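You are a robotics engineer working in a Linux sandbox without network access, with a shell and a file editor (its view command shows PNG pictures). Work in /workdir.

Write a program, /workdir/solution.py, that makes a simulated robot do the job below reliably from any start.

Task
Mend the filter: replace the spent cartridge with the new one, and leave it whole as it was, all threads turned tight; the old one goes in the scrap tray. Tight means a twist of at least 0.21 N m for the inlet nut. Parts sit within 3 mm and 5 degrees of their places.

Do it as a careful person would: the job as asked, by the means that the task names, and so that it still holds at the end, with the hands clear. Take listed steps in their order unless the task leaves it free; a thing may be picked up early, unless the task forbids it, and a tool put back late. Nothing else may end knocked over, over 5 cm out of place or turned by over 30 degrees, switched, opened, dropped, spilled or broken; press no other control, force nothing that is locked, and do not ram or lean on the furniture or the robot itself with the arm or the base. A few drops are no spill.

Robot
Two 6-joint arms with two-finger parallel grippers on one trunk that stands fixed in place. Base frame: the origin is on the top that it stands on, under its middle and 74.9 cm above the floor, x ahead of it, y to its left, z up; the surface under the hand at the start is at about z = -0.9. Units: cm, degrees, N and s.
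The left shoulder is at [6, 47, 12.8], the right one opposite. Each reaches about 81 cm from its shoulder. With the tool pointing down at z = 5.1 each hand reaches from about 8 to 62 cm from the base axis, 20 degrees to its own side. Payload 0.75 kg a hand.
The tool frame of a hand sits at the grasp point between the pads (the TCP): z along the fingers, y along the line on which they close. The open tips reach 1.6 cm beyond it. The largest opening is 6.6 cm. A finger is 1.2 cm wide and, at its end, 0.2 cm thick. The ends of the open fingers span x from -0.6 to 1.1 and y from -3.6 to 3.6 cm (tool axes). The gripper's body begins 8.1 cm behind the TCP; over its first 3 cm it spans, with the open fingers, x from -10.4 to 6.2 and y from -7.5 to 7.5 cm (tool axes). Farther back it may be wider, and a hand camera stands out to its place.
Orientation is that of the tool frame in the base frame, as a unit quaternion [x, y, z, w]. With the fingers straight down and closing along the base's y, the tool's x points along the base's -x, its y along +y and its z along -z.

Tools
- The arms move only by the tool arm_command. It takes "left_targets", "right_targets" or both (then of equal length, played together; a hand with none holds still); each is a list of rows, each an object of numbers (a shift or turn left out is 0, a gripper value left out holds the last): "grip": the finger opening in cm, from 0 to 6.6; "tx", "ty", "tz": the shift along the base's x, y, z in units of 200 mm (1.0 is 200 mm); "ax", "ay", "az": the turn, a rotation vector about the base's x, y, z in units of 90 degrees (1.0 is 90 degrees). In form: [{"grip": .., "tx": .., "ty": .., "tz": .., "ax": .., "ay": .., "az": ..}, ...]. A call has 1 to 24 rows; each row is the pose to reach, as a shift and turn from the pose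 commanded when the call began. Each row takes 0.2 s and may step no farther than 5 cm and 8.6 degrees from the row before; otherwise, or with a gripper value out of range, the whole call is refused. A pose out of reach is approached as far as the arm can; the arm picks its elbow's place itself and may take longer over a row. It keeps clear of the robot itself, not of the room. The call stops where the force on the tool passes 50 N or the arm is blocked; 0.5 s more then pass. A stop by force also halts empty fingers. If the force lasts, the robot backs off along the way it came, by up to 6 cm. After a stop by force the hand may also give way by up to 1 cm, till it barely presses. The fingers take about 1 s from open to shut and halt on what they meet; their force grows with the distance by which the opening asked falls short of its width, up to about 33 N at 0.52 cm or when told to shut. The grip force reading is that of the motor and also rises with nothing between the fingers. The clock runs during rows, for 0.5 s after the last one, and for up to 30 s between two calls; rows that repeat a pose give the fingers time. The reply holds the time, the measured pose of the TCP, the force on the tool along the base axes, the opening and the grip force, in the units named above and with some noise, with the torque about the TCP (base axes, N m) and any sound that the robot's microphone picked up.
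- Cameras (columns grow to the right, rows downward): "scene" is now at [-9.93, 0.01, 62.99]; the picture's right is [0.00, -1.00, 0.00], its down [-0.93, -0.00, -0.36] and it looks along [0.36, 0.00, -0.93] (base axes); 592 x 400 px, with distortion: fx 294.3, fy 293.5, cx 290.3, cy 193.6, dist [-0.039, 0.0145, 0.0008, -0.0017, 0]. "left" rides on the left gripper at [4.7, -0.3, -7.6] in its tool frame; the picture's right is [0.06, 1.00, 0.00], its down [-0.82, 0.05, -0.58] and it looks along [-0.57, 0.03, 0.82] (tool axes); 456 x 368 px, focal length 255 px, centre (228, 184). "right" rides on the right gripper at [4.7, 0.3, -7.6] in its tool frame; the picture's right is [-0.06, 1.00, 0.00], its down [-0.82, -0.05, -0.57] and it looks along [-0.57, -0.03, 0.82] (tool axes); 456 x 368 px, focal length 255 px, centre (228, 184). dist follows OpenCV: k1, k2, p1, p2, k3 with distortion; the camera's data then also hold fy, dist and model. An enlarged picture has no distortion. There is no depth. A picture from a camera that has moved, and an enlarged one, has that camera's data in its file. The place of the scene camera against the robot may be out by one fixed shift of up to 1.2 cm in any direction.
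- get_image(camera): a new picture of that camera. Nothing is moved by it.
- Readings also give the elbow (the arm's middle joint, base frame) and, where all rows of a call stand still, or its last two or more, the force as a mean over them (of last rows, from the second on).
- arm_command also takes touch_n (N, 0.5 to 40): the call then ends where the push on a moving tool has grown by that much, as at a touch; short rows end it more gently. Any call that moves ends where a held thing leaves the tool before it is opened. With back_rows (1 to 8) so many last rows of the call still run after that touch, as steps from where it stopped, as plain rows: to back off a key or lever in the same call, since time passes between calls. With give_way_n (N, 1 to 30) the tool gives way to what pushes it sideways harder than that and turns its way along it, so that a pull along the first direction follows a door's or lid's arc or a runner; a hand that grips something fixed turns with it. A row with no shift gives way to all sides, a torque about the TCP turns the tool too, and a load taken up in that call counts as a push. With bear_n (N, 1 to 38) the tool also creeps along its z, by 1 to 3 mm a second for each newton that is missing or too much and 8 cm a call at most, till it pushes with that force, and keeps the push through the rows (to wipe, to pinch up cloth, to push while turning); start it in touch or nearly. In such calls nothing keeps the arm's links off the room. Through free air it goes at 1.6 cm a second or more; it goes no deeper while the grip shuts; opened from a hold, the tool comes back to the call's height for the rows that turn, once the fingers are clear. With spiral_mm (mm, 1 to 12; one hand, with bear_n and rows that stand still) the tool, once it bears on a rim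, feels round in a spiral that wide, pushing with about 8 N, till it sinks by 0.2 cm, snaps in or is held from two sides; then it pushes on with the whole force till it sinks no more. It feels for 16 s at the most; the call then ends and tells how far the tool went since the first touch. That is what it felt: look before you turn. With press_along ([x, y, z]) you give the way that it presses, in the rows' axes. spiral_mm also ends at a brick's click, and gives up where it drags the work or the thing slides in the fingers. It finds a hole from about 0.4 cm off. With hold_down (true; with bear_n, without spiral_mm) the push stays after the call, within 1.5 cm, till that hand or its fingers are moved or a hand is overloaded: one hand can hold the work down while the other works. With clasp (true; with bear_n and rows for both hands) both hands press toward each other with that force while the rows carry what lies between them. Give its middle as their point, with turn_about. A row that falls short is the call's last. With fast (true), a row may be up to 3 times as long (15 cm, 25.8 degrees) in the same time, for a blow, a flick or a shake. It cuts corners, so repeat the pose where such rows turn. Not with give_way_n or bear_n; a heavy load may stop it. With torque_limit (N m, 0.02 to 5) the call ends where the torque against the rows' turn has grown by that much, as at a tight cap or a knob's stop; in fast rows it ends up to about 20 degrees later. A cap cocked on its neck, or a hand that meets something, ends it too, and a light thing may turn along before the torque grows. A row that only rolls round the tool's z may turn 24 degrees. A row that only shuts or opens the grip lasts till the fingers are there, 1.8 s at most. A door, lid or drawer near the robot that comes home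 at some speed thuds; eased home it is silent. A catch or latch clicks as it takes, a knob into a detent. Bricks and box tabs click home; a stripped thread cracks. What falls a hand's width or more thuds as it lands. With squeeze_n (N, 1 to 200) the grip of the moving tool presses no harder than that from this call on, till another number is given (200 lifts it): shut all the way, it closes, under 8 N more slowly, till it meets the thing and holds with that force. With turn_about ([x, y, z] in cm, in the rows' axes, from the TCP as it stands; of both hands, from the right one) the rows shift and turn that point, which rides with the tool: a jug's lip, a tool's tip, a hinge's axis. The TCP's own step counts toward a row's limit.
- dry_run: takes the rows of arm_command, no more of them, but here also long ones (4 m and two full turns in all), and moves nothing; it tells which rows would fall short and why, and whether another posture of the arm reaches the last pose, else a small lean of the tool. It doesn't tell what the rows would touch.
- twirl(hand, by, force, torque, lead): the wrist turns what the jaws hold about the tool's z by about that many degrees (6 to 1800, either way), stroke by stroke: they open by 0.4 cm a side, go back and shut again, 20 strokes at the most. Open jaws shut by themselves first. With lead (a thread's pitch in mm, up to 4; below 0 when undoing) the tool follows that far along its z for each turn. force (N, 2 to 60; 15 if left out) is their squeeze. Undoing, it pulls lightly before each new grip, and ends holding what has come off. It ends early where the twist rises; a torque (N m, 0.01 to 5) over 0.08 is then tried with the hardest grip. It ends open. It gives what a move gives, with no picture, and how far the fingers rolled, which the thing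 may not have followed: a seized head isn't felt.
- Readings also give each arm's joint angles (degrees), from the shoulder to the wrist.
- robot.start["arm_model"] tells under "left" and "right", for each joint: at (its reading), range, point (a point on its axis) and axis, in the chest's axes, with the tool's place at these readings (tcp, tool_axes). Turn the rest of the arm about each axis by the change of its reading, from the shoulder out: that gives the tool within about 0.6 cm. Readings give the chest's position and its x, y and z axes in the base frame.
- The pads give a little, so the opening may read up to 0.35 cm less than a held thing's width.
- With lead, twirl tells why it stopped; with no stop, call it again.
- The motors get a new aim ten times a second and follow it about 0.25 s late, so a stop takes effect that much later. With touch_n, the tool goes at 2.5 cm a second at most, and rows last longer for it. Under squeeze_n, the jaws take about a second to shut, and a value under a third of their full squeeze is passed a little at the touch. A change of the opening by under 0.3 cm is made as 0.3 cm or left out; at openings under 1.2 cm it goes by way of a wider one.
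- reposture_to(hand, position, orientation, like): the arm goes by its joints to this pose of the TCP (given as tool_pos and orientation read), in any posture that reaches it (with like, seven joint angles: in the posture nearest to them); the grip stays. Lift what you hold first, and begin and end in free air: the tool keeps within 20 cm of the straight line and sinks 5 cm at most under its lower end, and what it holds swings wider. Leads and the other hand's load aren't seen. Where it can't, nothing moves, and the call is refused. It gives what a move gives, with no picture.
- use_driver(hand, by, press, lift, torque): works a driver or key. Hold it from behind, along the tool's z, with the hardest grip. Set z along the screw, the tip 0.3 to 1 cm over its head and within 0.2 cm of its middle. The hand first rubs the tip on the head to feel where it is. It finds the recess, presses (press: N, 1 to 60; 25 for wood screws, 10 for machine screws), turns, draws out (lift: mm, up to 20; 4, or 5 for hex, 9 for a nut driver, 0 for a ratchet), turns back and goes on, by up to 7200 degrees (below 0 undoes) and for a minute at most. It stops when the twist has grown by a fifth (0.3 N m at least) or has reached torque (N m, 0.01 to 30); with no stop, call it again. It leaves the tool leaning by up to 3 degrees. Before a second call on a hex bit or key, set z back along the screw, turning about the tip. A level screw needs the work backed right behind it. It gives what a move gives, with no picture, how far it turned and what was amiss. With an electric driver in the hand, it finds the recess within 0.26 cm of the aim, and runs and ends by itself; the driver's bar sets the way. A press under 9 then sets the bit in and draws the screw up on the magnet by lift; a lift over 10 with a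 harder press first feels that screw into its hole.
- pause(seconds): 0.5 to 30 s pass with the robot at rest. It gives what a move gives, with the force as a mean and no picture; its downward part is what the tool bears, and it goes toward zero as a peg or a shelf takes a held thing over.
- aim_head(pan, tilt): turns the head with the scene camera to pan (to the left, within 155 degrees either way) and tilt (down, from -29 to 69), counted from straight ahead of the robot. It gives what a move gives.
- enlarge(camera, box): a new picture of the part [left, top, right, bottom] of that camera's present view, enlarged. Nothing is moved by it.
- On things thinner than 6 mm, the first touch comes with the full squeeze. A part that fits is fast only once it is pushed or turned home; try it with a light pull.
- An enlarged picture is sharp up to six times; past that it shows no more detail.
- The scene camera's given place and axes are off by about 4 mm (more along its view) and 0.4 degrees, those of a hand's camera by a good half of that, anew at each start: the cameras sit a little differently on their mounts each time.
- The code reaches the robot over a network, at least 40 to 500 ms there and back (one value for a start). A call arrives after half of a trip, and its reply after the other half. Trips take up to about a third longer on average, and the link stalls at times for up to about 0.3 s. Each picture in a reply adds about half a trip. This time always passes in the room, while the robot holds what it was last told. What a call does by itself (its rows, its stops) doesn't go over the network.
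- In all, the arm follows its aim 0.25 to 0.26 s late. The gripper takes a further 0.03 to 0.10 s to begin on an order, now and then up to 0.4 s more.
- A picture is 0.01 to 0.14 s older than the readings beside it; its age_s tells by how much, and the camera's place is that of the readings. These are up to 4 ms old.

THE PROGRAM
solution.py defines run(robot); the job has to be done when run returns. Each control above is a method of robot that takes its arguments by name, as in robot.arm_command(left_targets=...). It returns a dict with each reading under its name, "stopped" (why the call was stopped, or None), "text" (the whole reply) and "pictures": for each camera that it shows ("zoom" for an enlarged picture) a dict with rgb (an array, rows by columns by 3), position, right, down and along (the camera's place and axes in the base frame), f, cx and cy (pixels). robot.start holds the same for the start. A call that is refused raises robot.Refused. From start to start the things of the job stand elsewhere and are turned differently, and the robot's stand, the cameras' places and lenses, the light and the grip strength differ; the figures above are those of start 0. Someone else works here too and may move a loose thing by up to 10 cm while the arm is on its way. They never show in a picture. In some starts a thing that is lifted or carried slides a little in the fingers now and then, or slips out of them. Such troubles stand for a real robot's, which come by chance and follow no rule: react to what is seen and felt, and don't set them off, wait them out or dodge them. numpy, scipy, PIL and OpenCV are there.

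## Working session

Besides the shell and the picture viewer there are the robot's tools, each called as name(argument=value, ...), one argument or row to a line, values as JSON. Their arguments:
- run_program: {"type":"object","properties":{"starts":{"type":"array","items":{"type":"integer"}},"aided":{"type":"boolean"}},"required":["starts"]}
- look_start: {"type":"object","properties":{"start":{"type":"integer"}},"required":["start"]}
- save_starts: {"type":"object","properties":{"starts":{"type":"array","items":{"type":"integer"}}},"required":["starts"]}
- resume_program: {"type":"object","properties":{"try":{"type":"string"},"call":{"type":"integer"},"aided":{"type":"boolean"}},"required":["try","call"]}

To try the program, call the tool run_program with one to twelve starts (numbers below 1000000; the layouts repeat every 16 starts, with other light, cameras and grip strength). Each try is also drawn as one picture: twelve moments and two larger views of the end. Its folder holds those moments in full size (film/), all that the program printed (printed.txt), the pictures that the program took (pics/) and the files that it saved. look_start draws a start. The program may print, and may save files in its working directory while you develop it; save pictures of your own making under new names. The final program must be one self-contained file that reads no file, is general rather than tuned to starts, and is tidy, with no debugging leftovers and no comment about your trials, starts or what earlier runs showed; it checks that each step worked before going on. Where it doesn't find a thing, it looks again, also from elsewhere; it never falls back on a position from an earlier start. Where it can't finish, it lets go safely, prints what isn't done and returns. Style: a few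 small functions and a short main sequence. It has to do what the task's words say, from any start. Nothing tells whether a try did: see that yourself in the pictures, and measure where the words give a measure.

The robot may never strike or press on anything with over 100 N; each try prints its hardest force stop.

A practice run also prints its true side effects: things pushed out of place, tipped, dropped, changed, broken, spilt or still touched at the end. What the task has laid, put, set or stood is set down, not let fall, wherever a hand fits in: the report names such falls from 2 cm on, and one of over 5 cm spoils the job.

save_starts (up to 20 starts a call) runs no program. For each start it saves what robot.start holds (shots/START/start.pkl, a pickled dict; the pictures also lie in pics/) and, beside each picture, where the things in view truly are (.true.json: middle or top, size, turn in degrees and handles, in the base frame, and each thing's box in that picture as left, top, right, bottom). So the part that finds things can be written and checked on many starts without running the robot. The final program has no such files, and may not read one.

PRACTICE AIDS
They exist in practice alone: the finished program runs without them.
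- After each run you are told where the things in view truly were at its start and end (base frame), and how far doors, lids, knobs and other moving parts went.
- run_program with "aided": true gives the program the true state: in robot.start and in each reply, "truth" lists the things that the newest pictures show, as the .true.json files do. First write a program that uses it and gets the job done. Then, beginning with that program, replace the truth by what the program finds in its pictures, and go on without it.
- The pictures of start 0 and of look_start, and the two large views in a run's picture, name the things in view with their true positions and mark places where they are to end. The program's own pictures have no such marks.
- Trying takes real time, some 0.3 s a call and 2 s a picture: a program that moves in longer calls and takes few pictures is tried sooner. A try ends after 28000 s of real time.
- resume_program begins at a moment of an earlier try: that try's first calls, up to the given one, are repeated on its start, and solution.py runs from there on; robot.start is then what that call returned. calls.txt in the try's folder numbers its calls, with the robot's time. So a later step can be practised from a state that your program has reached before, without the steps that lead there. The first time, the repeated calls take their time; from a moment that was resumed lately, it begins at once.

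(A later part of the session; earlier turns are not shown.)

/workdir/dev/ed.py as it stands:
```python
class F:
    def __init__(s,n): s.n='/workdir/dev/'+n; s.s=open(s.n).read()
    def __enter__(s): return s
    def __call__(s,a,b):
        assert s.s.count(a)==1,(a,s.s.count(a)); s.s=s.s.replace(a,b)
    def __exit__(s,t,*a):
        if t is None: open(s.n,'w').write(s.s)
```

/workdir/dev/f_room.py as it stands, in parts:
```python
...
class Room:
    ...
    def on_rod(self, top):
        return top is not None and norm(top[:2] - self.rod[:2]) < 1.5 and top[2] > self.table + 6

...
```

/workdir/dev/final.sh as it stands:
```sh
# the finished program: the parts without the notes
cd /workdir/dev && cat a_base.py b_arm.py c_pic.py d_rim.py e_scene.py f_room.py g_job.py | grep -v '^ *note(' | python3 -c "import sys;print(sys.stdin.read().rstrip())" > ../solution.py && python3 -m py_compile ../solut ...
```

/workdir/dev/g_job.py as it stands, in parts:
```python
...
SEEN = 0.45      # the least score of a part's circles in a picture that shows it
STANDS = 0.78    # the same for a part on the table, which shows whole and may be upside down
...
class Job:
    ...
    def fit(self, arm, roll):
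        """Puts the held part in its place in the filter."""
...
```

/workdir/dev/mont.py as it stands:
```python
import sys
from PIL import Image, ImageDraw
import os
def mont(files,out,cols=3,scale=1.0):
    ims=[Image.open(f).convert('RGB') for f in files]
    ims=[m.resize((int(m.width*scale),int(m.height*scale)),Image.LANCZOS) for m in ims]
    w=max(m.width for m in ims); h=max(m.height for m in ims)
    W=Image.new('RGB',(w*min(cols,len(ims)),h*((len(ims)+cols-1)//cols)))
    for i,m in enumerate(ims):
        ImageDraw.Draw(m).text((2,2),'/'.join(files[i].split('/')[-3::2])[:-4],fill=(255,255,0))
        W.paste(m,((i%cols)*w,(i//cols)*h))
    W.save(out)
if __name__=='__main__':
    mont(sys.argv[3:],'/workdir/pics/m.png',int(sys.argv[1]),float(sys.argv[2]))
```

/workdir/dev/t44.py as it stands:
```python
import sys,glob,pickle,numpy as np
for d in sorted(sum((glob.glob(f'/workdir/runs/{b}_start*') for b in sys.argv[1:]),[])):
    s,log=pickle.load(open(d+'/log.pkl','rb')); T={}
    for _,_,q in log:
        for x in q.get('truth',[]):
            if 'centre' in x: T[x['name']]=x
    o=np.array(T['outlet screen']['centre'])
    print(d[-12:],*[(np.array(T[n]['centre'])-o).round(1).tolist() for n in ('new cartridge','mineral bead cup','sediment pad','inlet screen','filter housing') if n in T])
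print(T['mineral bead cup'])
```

```bash
cd /workdir; cp dev/final_v6.py solution.py; python3 dev/t44.py 103 2>&1 | tail -14; echo; grep -v "\] low" runs/103_start563/notes.txt | grep -v "spot \(inlet nut\|housing\|spent\|new\)" | tail -90 | cut -c1-200
```

```text
103_start560 [-0.1, 0.0, 2.2] [-0.1, 0.0, 4.9] [0.0, 0.0, 6.4] [-0.1, 0.0, 7.4] [-15.3, 5.1, 0.1]
103_start561 [-0.1, 0.0, 2.2] [-0.1, 0.0, 4.9] [-0.1, 0.0, 6.4] [-0.1, 0.1, 7.4] [2.9, 15.5, 0.1]
103_start562 [0.0, 0.0, 2.4] [0.0, 0.0, 5.2] [0.0, 0.0, 6.8] [0.0, 0.1, 7.8] [-4.3, 15.9, 0.1]
103_start563 [0.1, 0.1, 2.3] [-6.2, 6.2, -3.5] [-16.3, 9.3, -3.9] [9.3, 25.5, -4.0] [-4.4, 15.2, 0.1]
103_start564 [0.0, 0.0, 2.3] [0.0, 0.0, 5.1] [0.0, 0.0, 6.7] [0.0, 0.0, 7.8] [1.1, 16.5, 0.1]
103_start565 [8.1, -4.7, -2.6] [8.0, 25.0, -3.5] [9.8, 27.9, -2.8] [5.2, 21.7, -4.0] [-14.9, 6.0, 0.1]
103_start566 [0.0, 0.0, 2.4] [0.0, 0.0, 5.3] [-0.1, 0.0, 6.9] [0.0, 0.0, 7.9] [6.7, 15.5, 0.1]
103_start567 [0.0, 0.0, 2.4] [0.0, 0.1, 5.2] [0.0, 0.1, 6.7] [0.0, 0.1, 7.8] [-11.5, 11.5, 0.2]
103_start568 [0.0, 0.1, 2.4] [0.0, 0.1, 5.2] [0.0, 0.1, 6.8] [0.0, 0.0, 7.9] [1.2, -18.4, 0.2]
103_start569 [0.0, 0.0, 2.2] [0.0, 0.0, 4.9] [0.0, 0.1, 6.4] [0.0, 0.1, 7.5] [1.4, 17.3, 0.1]
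103_start570 [0.0, 0.0, 2.2] [0.0, 0.0, 4.9] [0.0, 0.0, 6.4] [0.0, 0.1, 7.4] [-4.0, 15.1, 0.1]
103_start571 [0.0, 0.0, 2.3] [0.0, 0.1, 5.0] [0.1, 0.0, 6.5] [0.1, 0.0, 7.6] [-1.4, 15.3, 0.1]
{'name': 'mineral bead cup', 'centre': [11.9, 10.9, 8.8], 'size': [4.3, 4.3, 1.9], 'yaw': -87.0, 'tilt': 0, 'foot_top_z': [7.9, 9.8]}

[578] spot sediment pad 1.20 [-2.02 18.01 -0.2 ] [-0.05 -0.06 -0.5 ] 1.23
[579] spot bead cup 1.20 [ 8.12 14.84  0.51] [ 0.1   0.12 -0.42] 1.54
[582] spot bead cup 1.20 [ 8.13 14.85  0.49] [ 0.11  0.12 -0.44] 1.54
[582] views 147 3.40
[584] fallen bead cup [ 8.02 14.73  0.93] [ 8.02 14.71  0.9 ] [0.02 0.01 1.  ] 1.46
[584] route [-3.18 -0.74  0.64] [1.3  0.02 1.07] 3.63 1.59 2.71
[587] fallen bead cup [ 8.02 14.73  0.93] [ 7.9  14.8   1.13] [0.02 0.   1.  ] 1.18
[587] plan bead cup [17.19 10.22] left [   8.02   14.71    1.1  -135.      0.      0.  ] [14.26  8.66  9.71  0.    0.    0.  ] True
[587] route [ 0.35 -1.28  1.  ] [-7.63 -0.51  3.85] 1.57 1.55 1.57
[590] look bead cup [ 7.98 14.86  0.72] [-0.05  0.15 -0.18] 0.65
[590] MISSED the bead cup is not where it was
[600] spot inlet screen 1.20 [23.8  34.47 -0.6 ] [-0.13  0.56 -0.55] 1.75
[601] spot sediment pad 1.20 [-2.02 18.01 -0.2 ] [-0.05 -0.06 -0.49] 1.23
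[602] spot bead cup 1.20 [ 8.11 14.84  0.51] [ 0.09  0.13 -0.39] 1.53
[605] spot bead cup 1.20 [ 8.11 14.84  0.52] [ 0.09  0.13 -0.38] 1.53
[605] views 131 3.45
[607] fallen bead cup [ 8.02 14.71  0.9 ] [ 8.03 14.72  0.94] [0.01 0.01 1.  ] 1.41
[609] fallen bead cup [ 8.02 14.71  0.9 ] [ 8.12 14.81  0.98] [0.   0.01 1.  ] 1.26
[609] plan bead cup [17.   10.03] left [   8.03   14.72    1.14 -135.      0.      0.  ] [14.26  8.66  9.71  0.    0.    0.  ] True
[609] route [ 0.76 -0.23 -0.23] [-6.07 -2.06  3.28] 1.59 1.58 1.59
[612] look bead cup [ 7.96 14.88  0.7 ] [-0.07  0.15 -0.24] 0.60
[612] MISSED the bead cup is not where it was
[622] spot inlet screen 1.20 [23.8  34.47 -0.61] [-0.12  0.56 -0.55] 1.75
[623] spot sediment pad 1.20 [-2.02 18.01 -0.22] [-0.04 -0.06 -0.51] 1.23
[624] spot bead cup 1.20 [ 8.11 14.83  0.54] [ 0.08  0.11 -0.4 ] 1.53
[627] spot bead cup 1.20 [ 8.11 14.84  0.52] [ 0.08  0.11 -0.42] 1.53
[627] views 155 3.66
[629] fallen bead cup [ 8.03 14.72  0.94] [ 8.02 14.74  0.94] [0.01 0.01 1.  ] 1.51
[629] route [-4.05 -0.94 -0.67] [0.78 0.28 1.42] 3.36 1.99 2.77
[631] fallen bead cup [ 8.03 14.72  0.94] [ 8.04 14.76  1.  ] [0.01 0.01 1.  ] 1.32
[631] plan bead cup [16.97 10.01] left [   8.02   14.74    1.14 -135.      0.      0.  ] [14.26  8.66  9.71  0.    0.    0.  ] True
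[634] look bead cup [ 7.98 14.83  0.78] [-0.04  0.1  -0.16] 0.74
[634] MISSED the bead cup is not where it was
[644] spot inlet screen 1.20 [23.83 34.49 -0.66] [-0.1   0.59 -0.6 ] 1.75
[645] spot sediment pad 1.20 [-2.02 18.01 -0.21] [-0.05 -0.06 -0.5 ] 1.23
[646] spot bead cup 1.20 [ 8.13 14.85  0.49] [ 0.11  0.11 -0.44] 1.53
[649] spot bead cup 1.20 [ 8.13 14.85  0.5 ] [ 0.11  0.11 -0.44] 1.53
[649] views 144 3.42
[651] fallen bead cup [ 8.02 14.74  0.94] [ 8.04 14.7   0.96] [0.01 0.01 1.  ] 1.48
[654] fallen bead cup [ 8.02 14.74  0.94] [ 8.13 14.81  0.95] [-0.  0.  1.] 1.40
[654] plan bead cup [17.   10.03] left [   8.04   14.7     1.16 -135.      0.      0.  ] [14.26  8.66  9.71  0.    0.    0.  ] True
[654] route [0.56 1.36 0.29] [-6.57 -1.09  6.51] 1.59 1.59 1.59
[658] look bead cup [ 7.97 14.85  0.71] [-0.07  0.14 -0.25] 0.67
[658] MISSED the bead cup is not where it was
[668] spot inlet screen 1.20 [23.81 34.47 -0.62] [-0.12  0.57 -0.56] 1.75
[669] spot sediment pad 1.20 [-2.02 18.01 -0.21] [-0.05 -0.06 -0.5 ] 1.23
[670] spot bead cup 1.20 [ 8.13 14.85  0.49] [ 0.09  0.14 -0.47] 1.53
[673] spot bead cup 1.20 [ 8.13 14.85  0.49] [ 0.09  0.14 -0.47] 1.53
[673] views 146 3.43
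[675] fallen bead cup [ 8.04 14.7   0.96] [ 8.05 14.7   0.95] [-0.    0.01  1.  ] 1.49
[677] fallen bead cup [ 8.04 14.7   0.96] [ 8.1  14.74  0.94] [-0.    0.01  1.  ] 1.40
[677] plan bead cup [17.07 10.1 ] left [   8.05   14.7     1.15 -135.      0.      0.  ] [14.26  8.66  9.71  0.    0.    0.  ] True
[680] look bead cup [ 7.99 14.87  0.74] [-0.06  0.16 -0.21] 0.66
[680] MISSED the bead cup is not where it was
[690] spot inlet screen 1.20 [23.81 34.48 -0.62] [-0.12  0.57 -0.57] 1.75
[691] spot sediment pad 1.20 [-2.02 18.   -0.19] [-0.05 -0.07 -0.48] 1.23
[692] spot bead cup 1.20 [ 8.13 14.85  0.49] [ 0.08  0.14 -0.46] 1.53
[695] spot bead cup 1.20 [ 8.12 14.84  0.51] [ 0.07  0.14 -0.44] 1.53
[695] views 167 3.72
[697] fallen bead cup [ 8.05 14.7   0.95] [ 8.05 14.72  0.95] [-0.01  0.01  1.  ] 1.47
[699] fallen bead cup [ 8.05 14.7   0.95] [ 8.1  14.74  0.98] [0.   0.01 1.  ] 1.32
[699] plan bead cup [17.04 10.08] left [   8.05   14.72    1.15 -135.      0.      0.  ] [14.26  8.66  9.71  0.    0.    0.  ] True
[699] route [-0.76 -1.38 -0.13] [-6.22 -1.09  3.97] 1.59 1.30 1.59
[702] look bead cup [ 7.96 14.87  0.69] [-0.09  0.15 -0.25] 0.60
[702] MISSED the bead cup is not where it was
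[712] spot inlet screen 1.20 [23.82 34.49 -0.64] [-0.11  0.58 -0.58] 1.75
[713] spot sediment pad 1.20 [-2.02 18.   -0.19] [-0.05 -0.06 -0.48] 1.23
[714] spot bead cup 1.20 [ 8.15 14.88  0.41] [ 0.1   0.16 -0.54] 1.53
[717] spot bead cup 1.20 [ 8.16 14.88  0.38] [ 0.11  0.17 -0.57] 1.53
[717] views 145 3.45
[719] fallen bead cup [ 8.05 14.72  0.95] [ 8.04 14.7   0.95] [0.   0.02 1.  ] 1.46
[719] route [-0.29 -1.04 -0.  ] [-1.15  3.74 -0.44] 3.17 1.44 2.73
[722] fallen bead cup [ 8.05 14.72  0.95] [ 8.22 14.53  1.46] [-0.04  0.03  1.  ] 0.45
[722] route [-2.71  1.08  1.57] [-0.28  2.95  0.45] 3.17 0.37 2.76
[726] fallen bead cup [ 8.05 14.72  0.95] [ 8.11 14.84  0.88] [-0.01 -0.    1.  ] 1.46
[726] plan bead cup [17.09 10.12] left [   8.11   14.84    1.08 -135.      0.      0.  ] [14.26  8.66  9.71  0.    0.    0.  ] True
[726] route [0.68 2.27 0.73] [-2.67 -0.96  4.86] 1.46 1.16 1.46
[730] look bead cup [ 8.02 14.81  0.97] [-0.09 -0.03  0.09] 0.73
[730] MISSED the bead cup is not where it was
[740] spot inlet screen 1.20 [23.81 34.47 -0.61] [-0.12  0.56 -0.56] 1.75
[741] spot sediment pad 1.20 [-2.02 18.01 -0.2 ] [-0.05 -0.06 -0.5 ] 1.23
[742] spot bead cup 1.20 [ 8.12 14.84  0.5 ] [ 0.01 -0.   -0.38] 1.53
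[745] spot bead cup 1.20 [ 8.12 14.84  0.51] [ 0.01 -0.   -0.38] 1.53
[745] views 108 3.08
[747] fallen bead cup [ 8.11 14.84  0.88] [ 8.02 14.72  0.93] [0.01 0.02 1.  ] 1.44
[750] fallen bead cup [ 8.11 14.84  0.88] [ 8.11 14.77  0.96] [-0.01  0.01  1.  ] 1.38
[750] plan bead cup [17.02 10.06] left [   8.02   14.72    1.13 -135.      0.      0.  ] [14.26  8.66  9.71  0.    0.    0.  ] True
[753] look bead cup [ 7.98 14.85  0.7 ] [-0.03  0.13 -0.23] 0.65
[753] MISSED the bead cup is not where it was
[757] cpu 420.68
```

```bash
cd /workdir; grep -v "\] low" runs/103_start565/notes.txt | grep -v "spot \(inlet nut\|housing\|spent\|new\)" | sed -n '/DROP/,$p' | cut -c1-200 | head -130
```

```text
[180] DROP pile of rings [26.95, 35.97, 3.76] 0.00
[180] MISSED a part has left the left hand
[188] spot pile of rings 1.20 [24.3  34.14  4.43] [-2.01 -2.02  1.37] 0.02
[189] spot pile of rings 11 [24.14 33.38  0.36] [-2.18 -2.79 -2.7 ] 1.22
[189] LOCATED pile of rings [22.61 31.95  3.06]
[198] spot inlet screen 1.20 [24.15 33.37  0.36] [ 1.54  1.42 -2.7 ] 1.41
[198] LOCATED inlet screen [24.37 33.57 -0.02]
[199] spot sediment pad 1.20 [22.61 31.95  2.13] [0. 0. 0.] 0.00
[200] spot sediment pad 11 [29.28 39.03 -2.58] [ 6.67  7.08 -2.76] 0.22
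[201] spot sediment pad 4 [17.58 11.22  8.3 ] [-1.48 -0.62 -2.36] 0.09
[202] spot bead cup 1.20 [22.61 31.95  1.  ] [0. 0. 0.] 0.00
[203] spot bead cup 11 [27.46 37.14  0.46] [ 4.85  5.19 -0.55] 0.79
[203] LOCATED bead cup [27.12 36.81  1.  ]
[206] spot inlet screen 1.20 [24.64 33.81 -0.49] [ 0.28  0.24 -0.47] 1.65
[206] views 402 4.93
[208] fallen inlet screen [24.37 33.57 -0.02] [24.22 33.62 -0.11] [-0.01  0.    1.  ] 1.52
[210] fallen inlet screen [24.37 33.57 -0.02] [24.35 33.78  0.05] [-0.01 -0.01  1.  ] 0.41
[210] route [-0.37 -2.48  1.3 ] [5.86 3.15 0.49] 5.53 0.94 3.21
[213] fallen inlet screen [24.37 33.57 -0.02] [24.22 33.67 -0.06] [-0. -0.  1.] 1.51
[220] spot inlet screen 1.20 [24.68 33.84 -0.55] [ 0.45  0.22 -0.44] 1.64
[221] spot sediment pad 1.20 [22.61 31.95  2.13] [0. 0. 0.] 0.00
[222] spot sediment pad 11 [29.54 42.08 -2.65] [ 6.93 10.14 -2.83] 0.12
[223] spot sediment pad 4 [17.58 11.22  8.3 ] [-1.48 -0.62 -2.36] 0.09
[224] spot bead cup 1.20 [27.52 37.19  0.39] [ 0.4   0.38 -0.62] 0.99
[227] spot sediment pad 1.20 [22.61 31.95  2.13] [0. 0. 0.] 0.00
[228] spot sediment pad 11 [29.53 42.08 -2.65] [ 6.92 10.14 -2.83] 0.11
[229] spot sediment pad 4 [17.57 11.23  8.3 ] [-1.48 -0.6  -2.36] 0.09
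[231] views 602 5.89
[233] fallen sediment pad [27.64 36.86  1.21] [28.22 39.56  0.8 ] [-0.33 -0.52 -0.79] 0.63
[236] fallen sediment pad [27.64 36.86  1.21] [28.81 40.    0.71] [0.25 0.23 0.94] 0.17
[236] route [1.69 4.   0.05] [-0.02 -7.71  0.81] 5.91 1.15 3.66
[239] fallen sediment pad [27.64 36.86  1.21] [28.66 39.93  1.17] [-0.21  0.24  0.95] 0.14
[239] route [-1.15 -4.24 -0.68] [ 3.09  3.6  -1.15] 3.84 0.89 2.80
[242] fallen sediment pad [27.64 36.86  1.21] [28.71 39.7   0.26] [-0.26 -0.47 -0.85] 0.63
[244] fallen sediment pad [27.64 36.86  1.21] [28.64 39.71  0.16] [-0.27 -0.46 -0.84] 0.63
[247] fallen sediment pad [27.64 36.86  1.21] [29.7  40.56  3.08] [0.62 0.75 0.23] 0.10
[250] fallen sediment pad [27.64 36.86  1.21] [28.63 40.3   1.12] [-0.26 -0.65 -0.71] 0.17
[250] route [0.89 3.2  2.97] [-2.15 -2.37  3.73] 3.68 0.40 2.93
[254] fallen sediment pad [27.64 36.86  1.21] [23.4  38.33  1.33] [ 0.83 -0.19 -0.52] 0.17
[254] route [-1.55 -1.21  2.44] [6.51 2.34 3.  ] 3.24 -1.06 2.99
[257] fallen sediment pad [27.64 36.86  1.21] [29.57 40.21  0.92] [0.02 0.25 0.97] 0.23
[257] route [4.35 0.94 2.4 ] [ 2.62 -5.31  3.12] 3.24 -2.19 2.86
[260] fallen sediment pad [27.64 36.86  1.21] [29.42 39.02  0.62] [0.15 0.25 0.96] 0.14
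[262] fallen sediment pad [27.64 36.86  1.21] [29.16 40.6   2.  ] [ 0.02 -0.05  1.  ] 0.15
[262] route [ 0.95 -2.26  2.16] [0.41 1.96 0.82] 3.17 1.26 2.95
[266] fallen sediment pad [27.64 36.86  1.21] [28.62 39.42  0.41] [-0.29 -0.48 -0.83] 0.43
[266] views 606 5.90
[269] fallen sediment pad [25.93 35.36  1.21] [26.84 37.16  0.25] [-0.24  0.25  0.94] 0.07
[272] fallen sediment pad [25.93 35.36  1.21] [28.62 39.67  0.22] [-0.28 -0.46 -0.84] 0.48
[275] fallen sediment pad [25.93 35.36  1.21] [26.   33.92  0.11] [-0.92  0.24 -0.31] 0.05
[277] fallen sediment pad [25.93 35.36  1.21] [27.03 36.97  0.62] [0.04 0.05 1.  ] 0.05
[277] route [ 1.04 -9.77  0.72] [2.5  1.74 0.76] 4.23 -1.91 3.06
[280] fallen sediment pad [25.93 35.36  1.21] [28.28 33.68  2.35] [-0.7  -0.5  -0.52] 0.03
[280] route [5.63 5.63 2.14] [ 0.87 -6.24  1.75] 4.23 -1.16 2.64
[283] fallen sediment pad [25.93 35.36  1.21] [28.42 39.31  2.31] [ 0.22 -0.25  0.94] 0.04
[283] route [ 1.65 -7.37  3.7 ] [7.86 2.9  3.85] 4.15 -3.08 2.70
[286] fallen sediment pad [25.93 35.36  1.21] [26.02 38.59  1.27] [ 0.02 -0.38 -0.93] 0.14
[288] fallen sediment pad [25.93 35.36  1.21] [27.01 38.29  1.99] [-0.32 -0.35 -0.88] 0.13
[291] fallen sediment pad [25.93 35.36  1.21] [28.86 32.87  2.35] [-0.51  0.85 -0.14] 0.03
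[293] fallen sediment pad [25.93 35.36  1.21] [25.9  38.78  4.21] [ 0.64  0.76 -0.15] 0.02
[293] route [-0.06 -0.49  1.28] [0.46 4.09 2.12] 3.26 1.47 3.05
[297] fallen sediment pad [25.93 35.36  1.21] [28.74 38.06  1.26] [-0.3  -0.37 -0.88] 0.18
[297] route [-0.76  0.09  0.83] [ 1.14 -2.11  1.71] 3.01 0.90 2.71
[300] fallen sediment pad [25.93 35.36  1.21] [27.01 36.51 -0.21] [0.18 0.06 0.98] 0.04
[300] views 128 3.24
[302] fallen sediment pad [25.    6.65  1.21] [23.63  6.44  3.01] [-0.21 -0.98  0.07] 0.08
[305] fallen sediment pad [25.    6.65  1.21] [27.11  7.08  0.74] [ 0.97  0.23 -0.03] 0.11
[308] fallen sediment pad [25.    6.65  1.21] [21.81  4.71  0.27] [-0.33 -0.72 -0.61] 0.16
[308] route [-0.84 -0.59 -0.07] [ 0.91 -1.15  0.73] 3.64 1.66 3.50
[312] fallen sediment pad [25.    6.65  1.21] [27.18  7.22  0.42] [0.97 0.26 0.01] 0.11
[314] fallen sediment pad [25.    6.65  1.21] [27.22  7.11  0.67] [0.96 0.26 0.08] 0.14
[316] fallen sediment pad [25.    6.65  1.21] [26.    6.08  1.54] [-0.12  0.99  0.02] 0.08
[318] fallen sediment pad [25.    6.65  1.21] [26.53  6.31  1.62] [0.96 0.18 0.2 ] 0.09
[318] route [2.11 1.17 2.14] [-3.39 -6.07  0.84] 3.05 0.25 2.63
[322] fallen sediment pad [25.    6.65  1.21] [23.18  5.39  1.49] [-0.24 -0.96 -0.13] 0.13
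[324] fallen sediment pad [25.    6.65  1.21] [27.    6.53  1.06] [-0.39 -0.87 -0.29] 0.07
[324] route [-0.71 -3.76  1.83] [4.17 2.79 2.27] 3.31 -0.04 2.44
[327] fallen sediment pad [25.    6.65  1.21] [27.09  7.16  0.64] [ 0.93  0.37 -0.07] 0.09
[329] fallen sediment pad [25.    6.65  1.21] [26.57  6.4   1.19] [-0.33  0.69 -0.65] 0.10
[332] fallen sediment pad [25.    6.65  1.21] [22.15  5.56  1.17] [-0.43 -0.78 -0.45] 0.18
[337] spot sediment pad 1.20 [23.95 33.3   0.82] [ 1.34  1.36 -1.31] 0.00
[338] spot sediment pad 11 [29.53 42.09 -2.65] [ 6.92 10.15 -2.83] 0.11
[339] spot sediment pad 4 [17.58 11.22  8.3 ] [-1.48 -0.62 -2.36] 0.09
[342] spot sediment pad 1.20 [22.61 31.95  2.13] [0. 0. 0.] 0.00
[343] spot sediment pad 11 [30.03 41.17 -0.68] [ 7.42  9.22 -0.86] 0.11
[344] spot sediment pad 4 [16.57 11.12  9.15] [-2.49 -0.72 -1.51] 0.08
[347] spot sediment pad 1.20 [23.7  32.81  0.84] [ 1.09  0.86 -1.29] 0.00
[348] spot sediment pad 11 [27.16 37.05  0.28] [4.55 5.11 0.1 ] 0.11
[349] spot sediment pad 4 [15.5   9.7  11.66] [-3.56 -2.14  1.  ] 0.09
[349] views 995 10.90
[352] spot sediment pad 1.20 [23.74 33.16  2.5 ] [1.13 1.21 0.37] 0.01
[353] spot sediment pad 11 [29.48 40.54 -1.1 ] [ 6.87  8.6  -1.28] 0.25
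[354] spot sediment pad 4 [18.74 14.3   9.85] [-0.32  2.46 -0.81] 0.02
[354] route [-0.12 -0.81 -3.44] [ 0.92 -1.52  2.4 ] 7.23 1.56 2.81
[357] spot sediment pad 1.20 [23.01 33.19  1.41] [ 0.4   1.25 -0.72] 0.00
[358] spot sediment pad 11 [29.57 40.75 -0.63] [ 6.96  8.81 -0.81] 0.17
[359] spot sediment pad 4 [19.06 11.84 10.66] [0. 0. 0.] 0.00
[359] route [ 7.69 -2.04 -1.44] [ 0.54 -6.26 -1.09] 7.23 -4.86 2.66
[363] spot sediment pad 1.20 [22.32 31.18  2.83] [-0.29 -0.76  0.7 ] 0.01
[364] spot sediment pad 11 [20.87 28.28  0.78] [-1.74 -3.67  0.6 ] 0.03
[365] spot sediment pad 4 [14.58 11.79 10.34] [-4.47 -0.04 -0.32] 0.07
[368] spot sediment pad 1.20 [23.8  32.75  2.08] [ 1.19  0.81 -0.06] 0.02
[369] spot sediment pad 11 [13.65 38.31 -0.8 ] [-8.96  6.36 -0.99] 0.18
[370] spot sediment pad 4 [17.81 14.12 10.15] [-1.25  2.28 -0.51] 0.03
[371] views 0 -24.29
[371] cpu 438.54
```

```bash
cd /workdir/dev; grep -n -A22 "def inspect" keep6/g_job.py | tail -14; grep -n "STOPPED" ../runs/103_start565/notes.txt | cut -c1-200; python3 - <<'E'
from ed import F
with F('g_job.py') as r:
    r('''        if quality < (SEEN if self.room.on_rod(top) else STANDS):
''','''        if quality < (SEEN if self.room.on_rod(top) or part in self.rings else STANDS):
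''')
    r('''sum(fit[0] for fit in alike) > 2.8 * SEEN:''','''sum(fit[0] for fit in alike) > (2.4 if part.tint else 2.8) * SEEN:''')
E
cd ..; grep -h "\] look \(inlet screen\|sediment pad\|bead cup\)" runs/103_start*/notes.txt runs/09*_start*/notes.txt 2>/dev/null | awk '{q=$NF; if (q<0.78 && q>=0.45) print}' | cut -c1-120 | head -40
```

```text
395-            note("fallen", part.name, place, top, axis, quality)
396-            if quality > 1.35 * SEEN:
397-                if any(norm(top - fit[1]) < 0.5 and axis @ fit[2] > 0.97 for fit in fits):
398-                    return top, axis
399-                fits.append((quality, top, axis))
400-        quality, *best = max(fits, key=lambda fit: fit[0], default=[0])
401-        if quality > 2 * SEEN:
402-            return best
403-        part.top = guess
404-        return None
405-
406-    def find_fallen(self, part):
407-        """Inspects whatever unknown has come onto the table since the part was first moved."""
408-        places = newcomers(part.before, self.scene(), self.room.table + part.radius, self.room.rod)
95:[179] STOPPED stopped in row 3 (left hand): the force on the tool passed its limit at 55 N (the readings are from after the stop); the commanded pose is now the measured one
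[585] look sediment pad [12.04  9.82 11.11] [ 0.01 -0.05 -0.05] 0.76
[454] look bead cup [ 7.98 14.87  0.76] [-0.06  0.12 -0.2 ] 0.60
[480] look bead cup [ 7.99 14.87  0.71] [-0.05  0.16 -0.26] 0.69
[502] look bead cup [ 7.97 14.87  0.71] [-0.08  0.13 -0.24] 0.61
[524] look bead cup [ 7.95 14.85  0.75] [-0.08  0.16 -0.16] 0.69
[546] look bead cup [ 7.98 14.86  0.73] [-0.06  0.15 -0.23] 0.64
[567] look bead cup [ 7.97 14.83  0.75] [-0.05  0.11 -0.18] 0.72
[590] look bead cup [ 7.98 14.86  0.72] [-0.05  0.15 -0.18] 0.65
[612] look bead cup [ 7.96 14.88  0.7 ] [-0.07  0.15 -0.24] 0.60
[634] look bead cup [ 7.98 14.83  0.78] [-0.04  0.1  -0.16] 0.74
[658] look bead cup [ 7.97 14.85  0.71] [-0.07  0.14 -0.25] 0.67
[680] look bead cup [ 7.99 14.87  0.74] [-0.06  0.16 -0.21] 0.66
[702] look bead cup [ 7.96 14.87  0.69] [-0.09  0.15 -0.25] 0.60
[730] look bead cup [ 8.02 14.81  0.97] [-0.09 -0.03  0.09] 0.73
[753] look bead cup [ 7.98 14.85  0.7 ] [-0.03  0.13 -0.23] 0.65
[529] look bead cup [ 14.68 -11.44  10.59] [ 0.05 -0.01 -0.04] 0.59
[554] look bead cup [11.17 10.57  9.57] [-0.03 -0.    0.07] 0.52
[595] look sediment pad [17.92 -3.97  0.22] [-0.39 -0.73 -0.28] 0.75
[615] look sediment pad [17.93 -3.96  0.22] [-0.42 -0.7  -0.24] 0.58
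[657] look sediment pad [17.91 -3.97  0.22] [-0.39 -0.75 -0.25] 0.72
[678] look sediment pad [17.93 -3.96  0.21] [-0.42 -0.71 -0.26] 0.61
[740] look sediment pad [17.92 -3.97  0.22] [-0.39 -0.72 -0.26] 0.68
[800] look sediment pad [11.24 10.6  10.64] [-0.01  0.02 -0.02] 0.63
[452] look bead cup [ -5.23 -16.48   1.15] [-0.16  0.27 -0.33] 0.71
[430] look sediment pad [ -9.28 -14.73   0.8 ] [ 0.06 -0.19 -0.25] 0.55
[400] look sediment pad [ -8.84 -14.87   0.8 ] [ 0.21 -0.16 -0.26] 0.46
[469] look sediment pad [ -9.26 -10.48   0.1 ] [-0.05  0.19 -0.12] 0.60
```

```bash
cd /workdir; sh dev/final.sh; awk 'length>120' solution.py; cp solution.py dev/final_v7.py; mkdir -p dev/keep7; cp dev/[a-g]_*.py dev/keep7/; python3 -m pyflakes solution.py 2>&1 | head; grep -n "open(\|truth\|pickle" solution.py
```

```text
0
1387 ../solution.py
python3.13: No module named pyflakes
```

run_program(
  starts=[9000,9001,9002,9003,9004,9005,9006,9007,9008,9009,9010,9011],
)

```text
start 9000: the program ran to its end; ended at 989 s after 595 calls; force stops 0; side effects: none; picture: runs/104_start9000/film.png
truly, at the start (base frame, cm): new cartridge middle [17.5, 6.9, 1.8], turned -60.0 degrees; filter housing middle [13.8, -11.4, 8.8], turned 100.0 degrees; inlet nut middle [13.8, -11.4, 14.8], turned 40.0 degrees; scrap top [10.4, 23.6, 0.4], turned 100.0 degrees; scrap tray middle [10.4, 23.6, 1.7], turned 100.0 degrees
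truly, at the end (base frame, cm): filter housing middle [13.7, -11.4, 8.8], turned 101.0 degrees; inlet nut middle [13.8, -11.4, 14.7], turned -78.0 degrees; spent cartridge middle [10.6, 23.0, 2.2], turned 61.0 degrees; scrap top [10.4, 23.6, 0.4], turned 100.0 degrees; scrap tray middle [10.4, 23.6, 1.7], turned 100.0 degrees
The filter is mended.

start 9001: the program ran to its end; ended at 1142 s after 632 calls; force stops 0; side effects: none; picture: runs/104_start9001/film.png
truly, at the start (base frame, cm): new cartridge middle [5.6, -9.0, 0.9], turned -131.0 degrees; filter housing middle [8.6, 4.4, 7.5], turned -93.0 degrees; inlet nut middle [8.6, 4.4, 13.3], turned 14.0 degrees; scrap top [1.7, -23.3, -0.5], turned -102.0 degrees; leaflet middle [24.5, -1.5, 11.6], turned -100.0 degrees; scrap tray middle [1.7, -23.3, 0.7], turned -102.0 degrees
truly, at the end (base frame, cm): filter housing middle [8.5, 4.5, 7.5], turned -92.0 degrees; inlet nut middle [8.6, 4.4, 13.2], turned -58.0 degrees; spent cartridge middle [1.6, -22.3, 1.3], turned -36.0 degrees; scrap top [1.7, -23.4, -0.5], turned -102.0 degrees
The filter is mended.

start 9002: the program ran to its end; ended at 1162 s after 602 calls; force stops 0; side effects: none; picture: runs/104_start9002/film.png
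truly, at the start (base frame, cm): new cartridge middle [11.0, 4.1, 1.1], turned 127.0 degrees; filter housing middle [20.3, 10.6, 7.7], turned -96.0 degrees; inlet nut middle [20.3, 10.6, 13.4], turned 51.0 degrees; scrap top [7.6, -17.1, -0.2], turned 76.0 degrees; leaflet middle [39.9, -4.1, 12.5], turned -98.0 degrees; scrap tray middle [7.6, -17.1, 1.1], turned 76.0 degrees
truly, at the end (base frame, cm): filter housing middle [20.3, 10.6, 7.7], turned -96.0 degrees; inlet nut middle [20.3, 10.6, 13.3], turned -34.0 degrees; spent cartridge middle [7.3, -16.6, 1.5], turned -116.0 degrees; scrap top [7.6, -17.1, -0.2], turned 76.0 degrees
The filter is mended.

start 9003: the program ran to its end; ended at 1080 s after 612 calls; force stops 0; side effects: none; picture: runs/104_start9003/film.png
truly, at the start (base frame, cm): new cartridge middle [15.0, -9.4, 1.2], turned 27.0 degrees; filter housing middle [11.9, 10.8, 7.9], turned -85.0 degrees; inlet nut middle [11.9, 10.8, 13.8], turned 128.0 degrees; scrap top [12.2, -24.3, -0.2], turned -85.0 degrees; leaflet middle [35.8, 9.7, 12.8], turned -75.0 degrees; scrap tray middle [12.2, -24.3, 1.1], turned -85.0 degrees
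truly, at the end (base frame, cm): filter housing middle [11.9, 10.9, 7.9], turned -29.0 degrees; inlet nut middle [11.9, 10.8, 13.7], turned 157.0 degrees; spent cartridge middle [11.6, -24.6, 1.6], turned -31.0 degrees; scrap top [12.2, -24.2, -0.2], turned -85.0 degrees; scrap tray middle [12.2, -24.2, 1.1], turned -85.0 degrees; leaflet middle [35.8, 9.7, 12.8], turned -75.0 degrees
The filter is mended.

start 9004: the program ran to its end; ended at 639 s after 474 calls; force stops 0; side effects: sf nut on the floor; picture: runs/104_start9004/film.png
truly, at the start (base frame, cm): new cartridge middle [-4.9, -14.2, 0.9], turned 50.0 degrees; filter housing middle [5.1, 9.0, 7.7], turned -93.0 degrees; inlet nut middle [5.1, 9.0, 13.5], turned -93.0 degrees; scrap top [0.4, -25.8, -0.5], turned -93.0 degrees; leaflet middle [24.5, 9.2, 12.8], turned -102.0 degrees; scrap tray middle [0.4, -25.8, 0.8], turned -93.0 degrees
truly, at the end (base frame, cm): new cartridge middle [-4.9, -14.2, 0.9], turned 50.0 degrees; inlet screen middle [5.1, 9.0, 11.2], turned -93.0 degrees; filter housing middle [5.1, 9.0, 7.7], turned -93.0 degrees; scrap top [0.4, -25.8, -0.5], turned -93.0 degrees; leaflet middle [24.5, 9.2, 12.8], turned -102.0 degrees
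Stopped, as the inlet nut is not where it was. Not done: inlet nut set aside; housing set aside; pile of rings set aside; spent cartridge put in the scrap tray; new cartridge fitted to the filter; pile of rings fitted to the filter; housing fitted to the filter; inlet nut fitted to the filter.

start 9005: the program ran to its end; ended at 897 s after 548 calls; force stops 0; side effects: none; picture: runs/104_start9005/film.png
truly, at the start (base frame, cm): new cartridge middle [21.3, -5.0, 1.2], turned -69.0 degrees; filter housing middle [13.2, 5.4, 7.8], turned -102.0 degrees; inlet nut middle [13.2, 5.4, 13.5], turned -5.0 degrees; scrap top [2.9, -28.1, -0.1], turned -102.0 degrees; leaflet middle [45.1, -2.5, 12.3], turned -102.0 degrees; scrap tray middle [2.9, -28.1, 1.2], turned -102.0 degrees
truly, at the end (base frame, cm): filter housing middle [13.2, 5.4, 7.8], turned -103.0 degrees; inlet nut middle [13.2, 5.4, 13.5], turned -17.0 degrees; spent cartridge middle [2.8, -28.2, 1.6], turned -115.0 degrees; scrap top [2.8, -28.1, -0.1], turned -102.0 degrees; scrap tray middle [2.8, -28.1, 1.2], turned -102.0 degrees
The filter is mended.

start 9006: the program ran to its end; ended at 1006 s after 605 calls; force stops 0; side effects: none; picture: runs/104_start9006/film.png
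truly, at the start (base frame, cm): new cartridge middle [18.6, 11.9, 1.0], turned 135.0 degrees; filter housing middle [12.1, -9.1, 7.7], turned 102.0 degrees; inlet nut middle [12.1, -9.1, 13.6], turned 7.0 degrees; scrap top [8.0, 25.8, -0.4], turned 102.0 degrees; scrap tray middle [8.0, 25.8, 1.0], turned 102.0 degrees
truly, at the end (base frame, cm): filter housing middle [12.1, -9.1, 7.7], turned 102.0 degrees; inlet nut middle [12.1, -9.1, 13.5], turned 179.0 degrees; spent cartridge middle [7.9, 25.5, 1.4], turned 57.0 degrees; scrap top [8.0, 25.8, -0.4], turned 102.0 degrees; scrap tray middle [8.0, 25.8, 1.0], turned 102.0 degrees
The filter is mended.

start 9007: the program ran to its end; ended at 995 s after 591 calls; force stops 0; side effects: none; picture: runs/104_start9007/film.png
truly, at the start (base frame, cm): new cartridge middle [24.9, 11.4, 1.3], turned 72.0 degrees; filter housing middle [14.9, 10.0, 8.0], turned -101.0 degrees; inlet nut middle [14.9, 10.0, 13.7], turned -101.0 degrees; scrap top [5.3, -23.8, -0.1], turned -101.0 degrees; leaflet middle [42.1, -2.1, 12.4], turned -114.0 degrees; scrap tray middle [5.3, -23.8, 1.2], turned -101.0 degrees
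truly, at the end (base frame, cm): new cartridge middle [14.9, 10.0, 6.2], turned -2.0 degrees; filter housing middle [14.9, 10.0, 8.0], turned -101.0 degrees; inlet nut middle [14.9, 10.0, 13.7], turned -67.0 degrees; spent cartridge middle [5.0, -23.8, 1.7], turned -118.0 degrees; scrap top [5.4, -23.5, -0.1], turned -101.0 degrees; scrap tray middle [5.4, -23.5, 1.2], turned -101.0 degrees
The filter is mended.

start 9008: the program ran to its end; ended at 1010 s after 598 calls; force stops 0; side effects: none; picture: runs/104_start9008/film.png
truly, at the start (base frame, cm): new cartridge middle [9.6, -3.0, 0.9], turned 155.0 degrees; filter housing middle [9.9, 11.0, 7.5], turned -100.0 degrees; inlet nut middle [9.9, 11.0, 13.3], turned -94.0 degrees; scrap top [1.1, -23.0, -0.5], turned -100.0 degrees
truly, at the end (base frame, cm): filter housing middle [10.0, 11.0, 7.5], turned -100.0 degrees; inlet nut middle [9.9, 11.0, 13.2], turned 54.0 degrees; spent cartridge middle [0.9, -22.6, 1.3], turned -40.0 degrees; scrap top [1.1, -22.7, -0.5], turned -100.0 degrees
The filter is mended.

start 9009: the program ran to its end; ended at 1027 s after 642 calls; force stops 0; side effects: none; picture: runs/104_start9009/film.png
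truly, at the start (base frame, cm): new cartridge middle [8.6, -9.6, 1.2], turned -152.0 degrees; filter housing middle [17.4, 9.0, 7.8], turned -94.0 degrees; inlet nut middle [17.4, 9.0, 13.7], turned 126.0 degrees; scrap top [12.1, -25.8, -0.2], turned -94.0 degrees; leaflet middle [44.8, 6.5, 13.4], turned -114.0 degrees; scrap tray middle [12.1, -25.8, 1.1], turned -94.0 degrees
truly, at the end (base frame, cm): filter housing middle [17.3, 8.9, 7.8], turned -95.0 degrees; inlet nut middle [17.4, 9.0, 13.4], turned -160.0 degrees; spent cartridge middle [11.6, -25.8, 1.6], turned -52.0 degrees; scrap top [12.1, -25.8, -0.2], turned -94.0 degrees; scrap tray middle [12.1, -25.8, 1.1], turned -94.0 degrees
The filter is mended.

start 9010: the program ran to its end; ended at 996 s after 600 calls; force stops 0; side effects: none; picture: runs/104_start9010/film.png
truly, at the start (base frame, cm): new cartridge middle [9.3, -7.4, 1.3], turned -179.0 degrees; filter housing middle [12.4, 10.3, 8.2], turned -90.0 degrees; inlet nut middle [12.4, 10.3, 14.2], turned -90.0 degrees; scrap top [9.2, -24.6, -0.2], turned -90.0 degrees; leaflet middle [33.6, 14.0, 13.4], turned -75.0 degrees; scrap tray middle [9.2, -24.6, 1.2], turned -90.0 degrees
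truly, at the end (base frame, cm): filter housing middle [12.4, 10.3, 8.2], turned -76.0 degrees; inlet nut middle [12.4, 10.3, 14.2], turned 143.0 degrees; spent cartridge middle [8.7, -24.8, 1.7], turned -136.0 degrees; scrap top [9.2, -24.6, -0.2], turned -90.0 degrees; leaflet middle [33.6, 14.0, 13.4], turned -75.0 degrees; scrap tray middle [9.2, -24.6, 1.2], turned -90.0 degrees
The filter is mended.

start 9011: the program ran to its end; ended at 1150 s after 597 calls; force stops 0; side effects: none; picture: runs/104_start9011/film.png
truly, at the start (base frame, cm): new cartridge middle [16.7, -8.2, 1.0], turned 142.0 degrees; filter housing middle [14.4, 8.7, 7.7], turned -99.0 degrees; inlet nut middle [14.4, 8.7, 13.5], turned 56.0 degrees; scrap top [5.8, -25.4, -0.5], turned -99.0 degrees; leaflet middle [44.2, 17.0, 11.6], turned -104.0 degrees; scrap tray middle [5.8, -25.4, 0.8], turned -99.0 degrees
truly, at the end (base frame, cm): filter housing middle [14.4, 8.7, 7.7], turned -100.0 degrees; inlet nut middle [14.4, 8.7, 13.4], turned 108.0 degrees; spent cartridge middle [6.2, -25.3, 1.3], turned -46.0 degrees; scrap top [5.8, -25.3, -0.5], turned -99.0 degrees; leaflet middle [44.2, 17.0, 11.6], turned -104.0 degrees; scrap tray middle [5.8, -25.3, 0.8], turned -99.0 degrees
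The filter is mended.
```

View /workdir/runs/104_start9004/film.png

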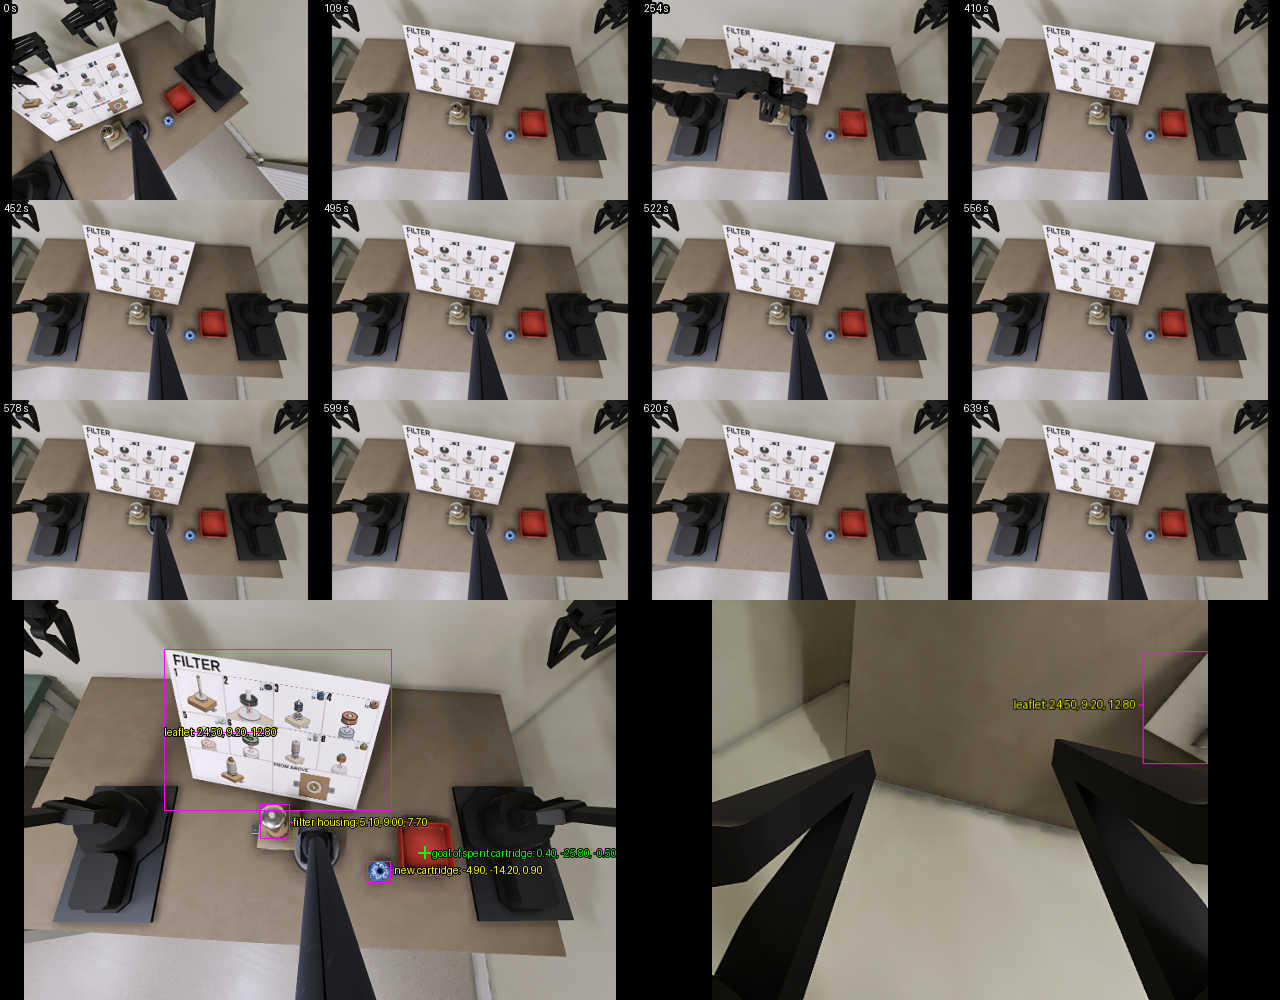

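```bash
cd /workdir; ls runs/104_start9004; sed -n 95,175p runs/104_start9004/calls.txt | tr '\n' ';'; echo; ls runs/104_start9004/pics | grep png | tr '\n' ' ' | cut -c1-2500
```

```text
calls.txt
film
film.png
pics
printed.txt
solution.py
95 187.9 s arm_command;96 189.1 s arm_command;97 191.3 s arm_command;98 191.5 s enlarge;99 193.0 s arm_command;100 194.3 s arm_command;101 197.2 s arm_command;102 198.5 s arm_command;103 199.4 s arm_command;104 200.7 s arm_command;105 203.0 s arm_command;106 203.2 s enlarge;107 204.7 s arm_command;108 206.4 s arm_command;109 208.1 s arm_command;110 209.8 s arm_command;111 211.5 s arm_command;112 212.8 s arm_command;113 215.7 s arm_command;114 216.9 s arm_command;115 218.2 s arm_command;116 219.1 s arm_command;117 220.4 s arm_command;118 222.7 s arm_command;119 222.9 s enlarge;120 224.4 s arm_command;121 226.1 s arm_command;122 227.4 s arm_command;123 230.3 s arm_command;124 231.6 s arm_command;125 232.9 s arm_command;126 233.8 s arm_command;127 234.9 s arm_command;128 237.2 s arm_command;129 237.4 s enlarge;130 238.9 s arm_command;131 240.6 s arm_command;132 242.3 s arm_command;133 243.6 s arm_command;134 246.5 s arm_command;135 247.8 s arm_command;136 249.1 s arm_command;137 250.1 s arm_command;138 251.4 s arm_command;139 253.8 s arm_command;140 253.9 s enlarge;141 255.4 s arm_command;142 257.1 s arm_command;143 258.9 s arm_command;144 260.5 s arm_command;145 262.2 s arm_command;146 263.5 s arm_command;147 266.4 s arm_command;148 267.7 s arm_command;149 269.0 s arm_command;150 269.9 s arm_command;151 271.0 s arm_command;152 273.3 s arm_command;153 273.5 s enlarge;154 275.0 s arm_command;155 276.7 s arm_command;156 278.4 s arm_command;157 279.9 s arm_command;158 282.8 s arm_command;159 284.1 s arm_command;160 285.0 s arm_command;161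 286.3 s arm_command;162 288.6 s arm_command;163 288.7 s enlarge;164 290.2 s arm_command;165 291.9 s arm_command;166 293.2 s arm_command;167 296.1 s arm_command;168 297.4 s arm_command;169 298.3 s arm_command;170 299.6 s arm_command;171 301.9 s arm_command;172 302.1 s enlarge;173 303.6 s arm_command;174 304.9 s arm_command;175 307.9 s arm_command;
000_left.png 000_right.png 000_scene.png 008_scene.png 009_zoom.png 011_scene.png 013_zoom.png 016_zoom.png 019_zoom.png 021_zoom.png 025_zoom.png 028_zoom.png 032_zoom.png 035_zoom.png 038_zoom.png 042_zoom.png 046_zoom.png 050_zoom.png 055_scene.png 057_scene.png 058_zoom.png 060_zoom.png 075_zoom.png 088_zoom.png 099_zoom.png 110_zoom.png 121_zoom.png 130_zoom.png 144_zoom.png 155_zoom.png 168_zoom.png 182_zoom.png 193_zoom.png 203_zoom.png 213_zoom.png 223_zoom.png 233_zoom.png 245_zoom.png 250_scene.png 251_zoom.png 253_scene.png 254_zoom.png 255_zoom.png 256_zoom.png 257_zoom.png 258_zoom.png 260_scene.png 262_scene.png 263_zoom.png 265_zoom.png 270_scene.png 271_zoom.png 273_scene.png 274_zoom.png 275_zoom.png 276_zoom.png 277_zoom.png 278_zoom.png 280_scene.png 282_scene.png 283_zoom.png 285_zoom.png 290_scene.png 291_zoom.png 293_scene.png 294_zoom.png 295_zoom.png 296_zoom.png 297_zoom.png 298_zoom.png 300_scene.png 302_scene.png 303_zoom.png 305_zoom.png 310_scene.png 311_zoom.png 313_scene.png 314_zoom.png 315_zoom.png 316_zoom.png 317_zoom.png 318_zoom.png 320_scene.png 322_scene.png 323_zoom.png 325_zoom.png 330_scene.png 331_zoom.png 333_scene.png 334_zoom.png 335_zoom.png 336_zoom.png 337_zoom.png 338_zoom.png 340_scene.png 342_scene.png 343_zoom.png 345_zoom.png 350_scene.png 351_zoom.png 353_scene.png 354_zoom.png 355_zoom.png 356_zoom.png 357_zoom.png 358_zoom.png 360_scene.png 362_scene.png 363_zoom.png 365_zoom.png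 370_scene.png 371_zoom.png 373_scene.png 374_zoom.png 375_zoom.png 376_zoom.png 377_zoom.png 378_zoom.png 380_scene.png 382_scene.png 383_zoom.png 385_zoom.png 390_scene.png 391_zoom.png 393_scene.png 394_zoom.png 395_zoom.png 396_zoom.png 397_zoom.png 398_zoom.png 400_scene.png 402_scene.png 403_zoom.png 405_zoom.png 410_scene.png 411_zoom.png 413_scene.png 414_zoom.png 415_zoom.png 416_zoom.png 417_zoom.png 418_zoom.png 420_scene.png 422_scene.png 423_zoom.png 425_zoom.png 430_scene.png 431_zoom.png 433_scene.png 434_zoom.png 435_zoom.png 436_zoom.png 437_zoom.png 438_zoom.png 440_scene.png 442_scene.png 443_zoom.png 445_zoom.png 450_scene.png 451_zoom.png 453_scene.png 454_zoom.png 455_zoom.png 456_zoom.png 457_zoom.png 458_zoom.png 460_scene.png 462_scene.png 463_zoom.png 465_zoom.png 470_scene.png 471_zoom.png 473_scene.png 474_zoom.png 475_zoom.png 476_zoom.png 477_zoom.png 478_zoom.png 480_scene.png 482_scene.png 483_zoom.png 485_zoom.png 490_scene.png 491_zoom.png 493_scene.png 494_zoom.png 495_zoom.png 496_zoom.png 
```

```bash
cd /workdir; sed -n 188,235p runs/104_start9004/calls.txt | tr '\n' ';'; P=runs/104_start9004/pics; python3 dev/mont.py 4 0.7 $P/223_zoom.png $P/233_zoom.png $P/245_zoom.png $P/250_scene.png $P/251_zoom.png $P/254_zoom.png $P/263_zoom.png $P/265_zoom.png
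```

```text
188 326.1 s arm_command;189 327.2 s arm_command;190 329.5 s arm_command;191 329.6 s enlarge;192 331.2 s arm_command;193 332.4 s arm_command;194 335.4 s arm_command;195 336.6 s arm_command;196 337.9 s arm_command;197 338.8 s arm_command;198 339.9 s arm_command;199 342.2 s arm_command;200 342.4 s enlarge;201 343.9 s arm_command;202 345.2 s arm_command;203 348.1 s arm_command;204 349.4 s arm_command;205 350.7 s arm_command;206 352.0 s arm_command;207 353.3 s arm_command;208 354.2 s arm_command;209 355.3 s arm_command;210 357.6 s arm_command;211 357.8 s enlarge;212 359.5 s arm_command;213 361.2 s arm_command;214 365.5 s arm_command;215 366.7 s aim_head;216 366.9 s get_image;217 367.1 s enlarge;218 368.6 s aim_head;219 368.8 s get_image;220 369.0 s enlarge;221 369.4 s enlarge;222 370.3 s enlarge;223 370.8 s enlarge;224 371.2 s enlarge;225 372.6 s aim_head;226 372.8 s get_image;227 374.2 s aim_head;228 374.3 s get_image;229 374.6 s enlarge;230 379.4 s arm_command;231 379.6 s enlarge;232 380.7 s arm_command;233 382.0 s arm_command;234 386.3 s arm_command;235 387.5 s aim_head;
```

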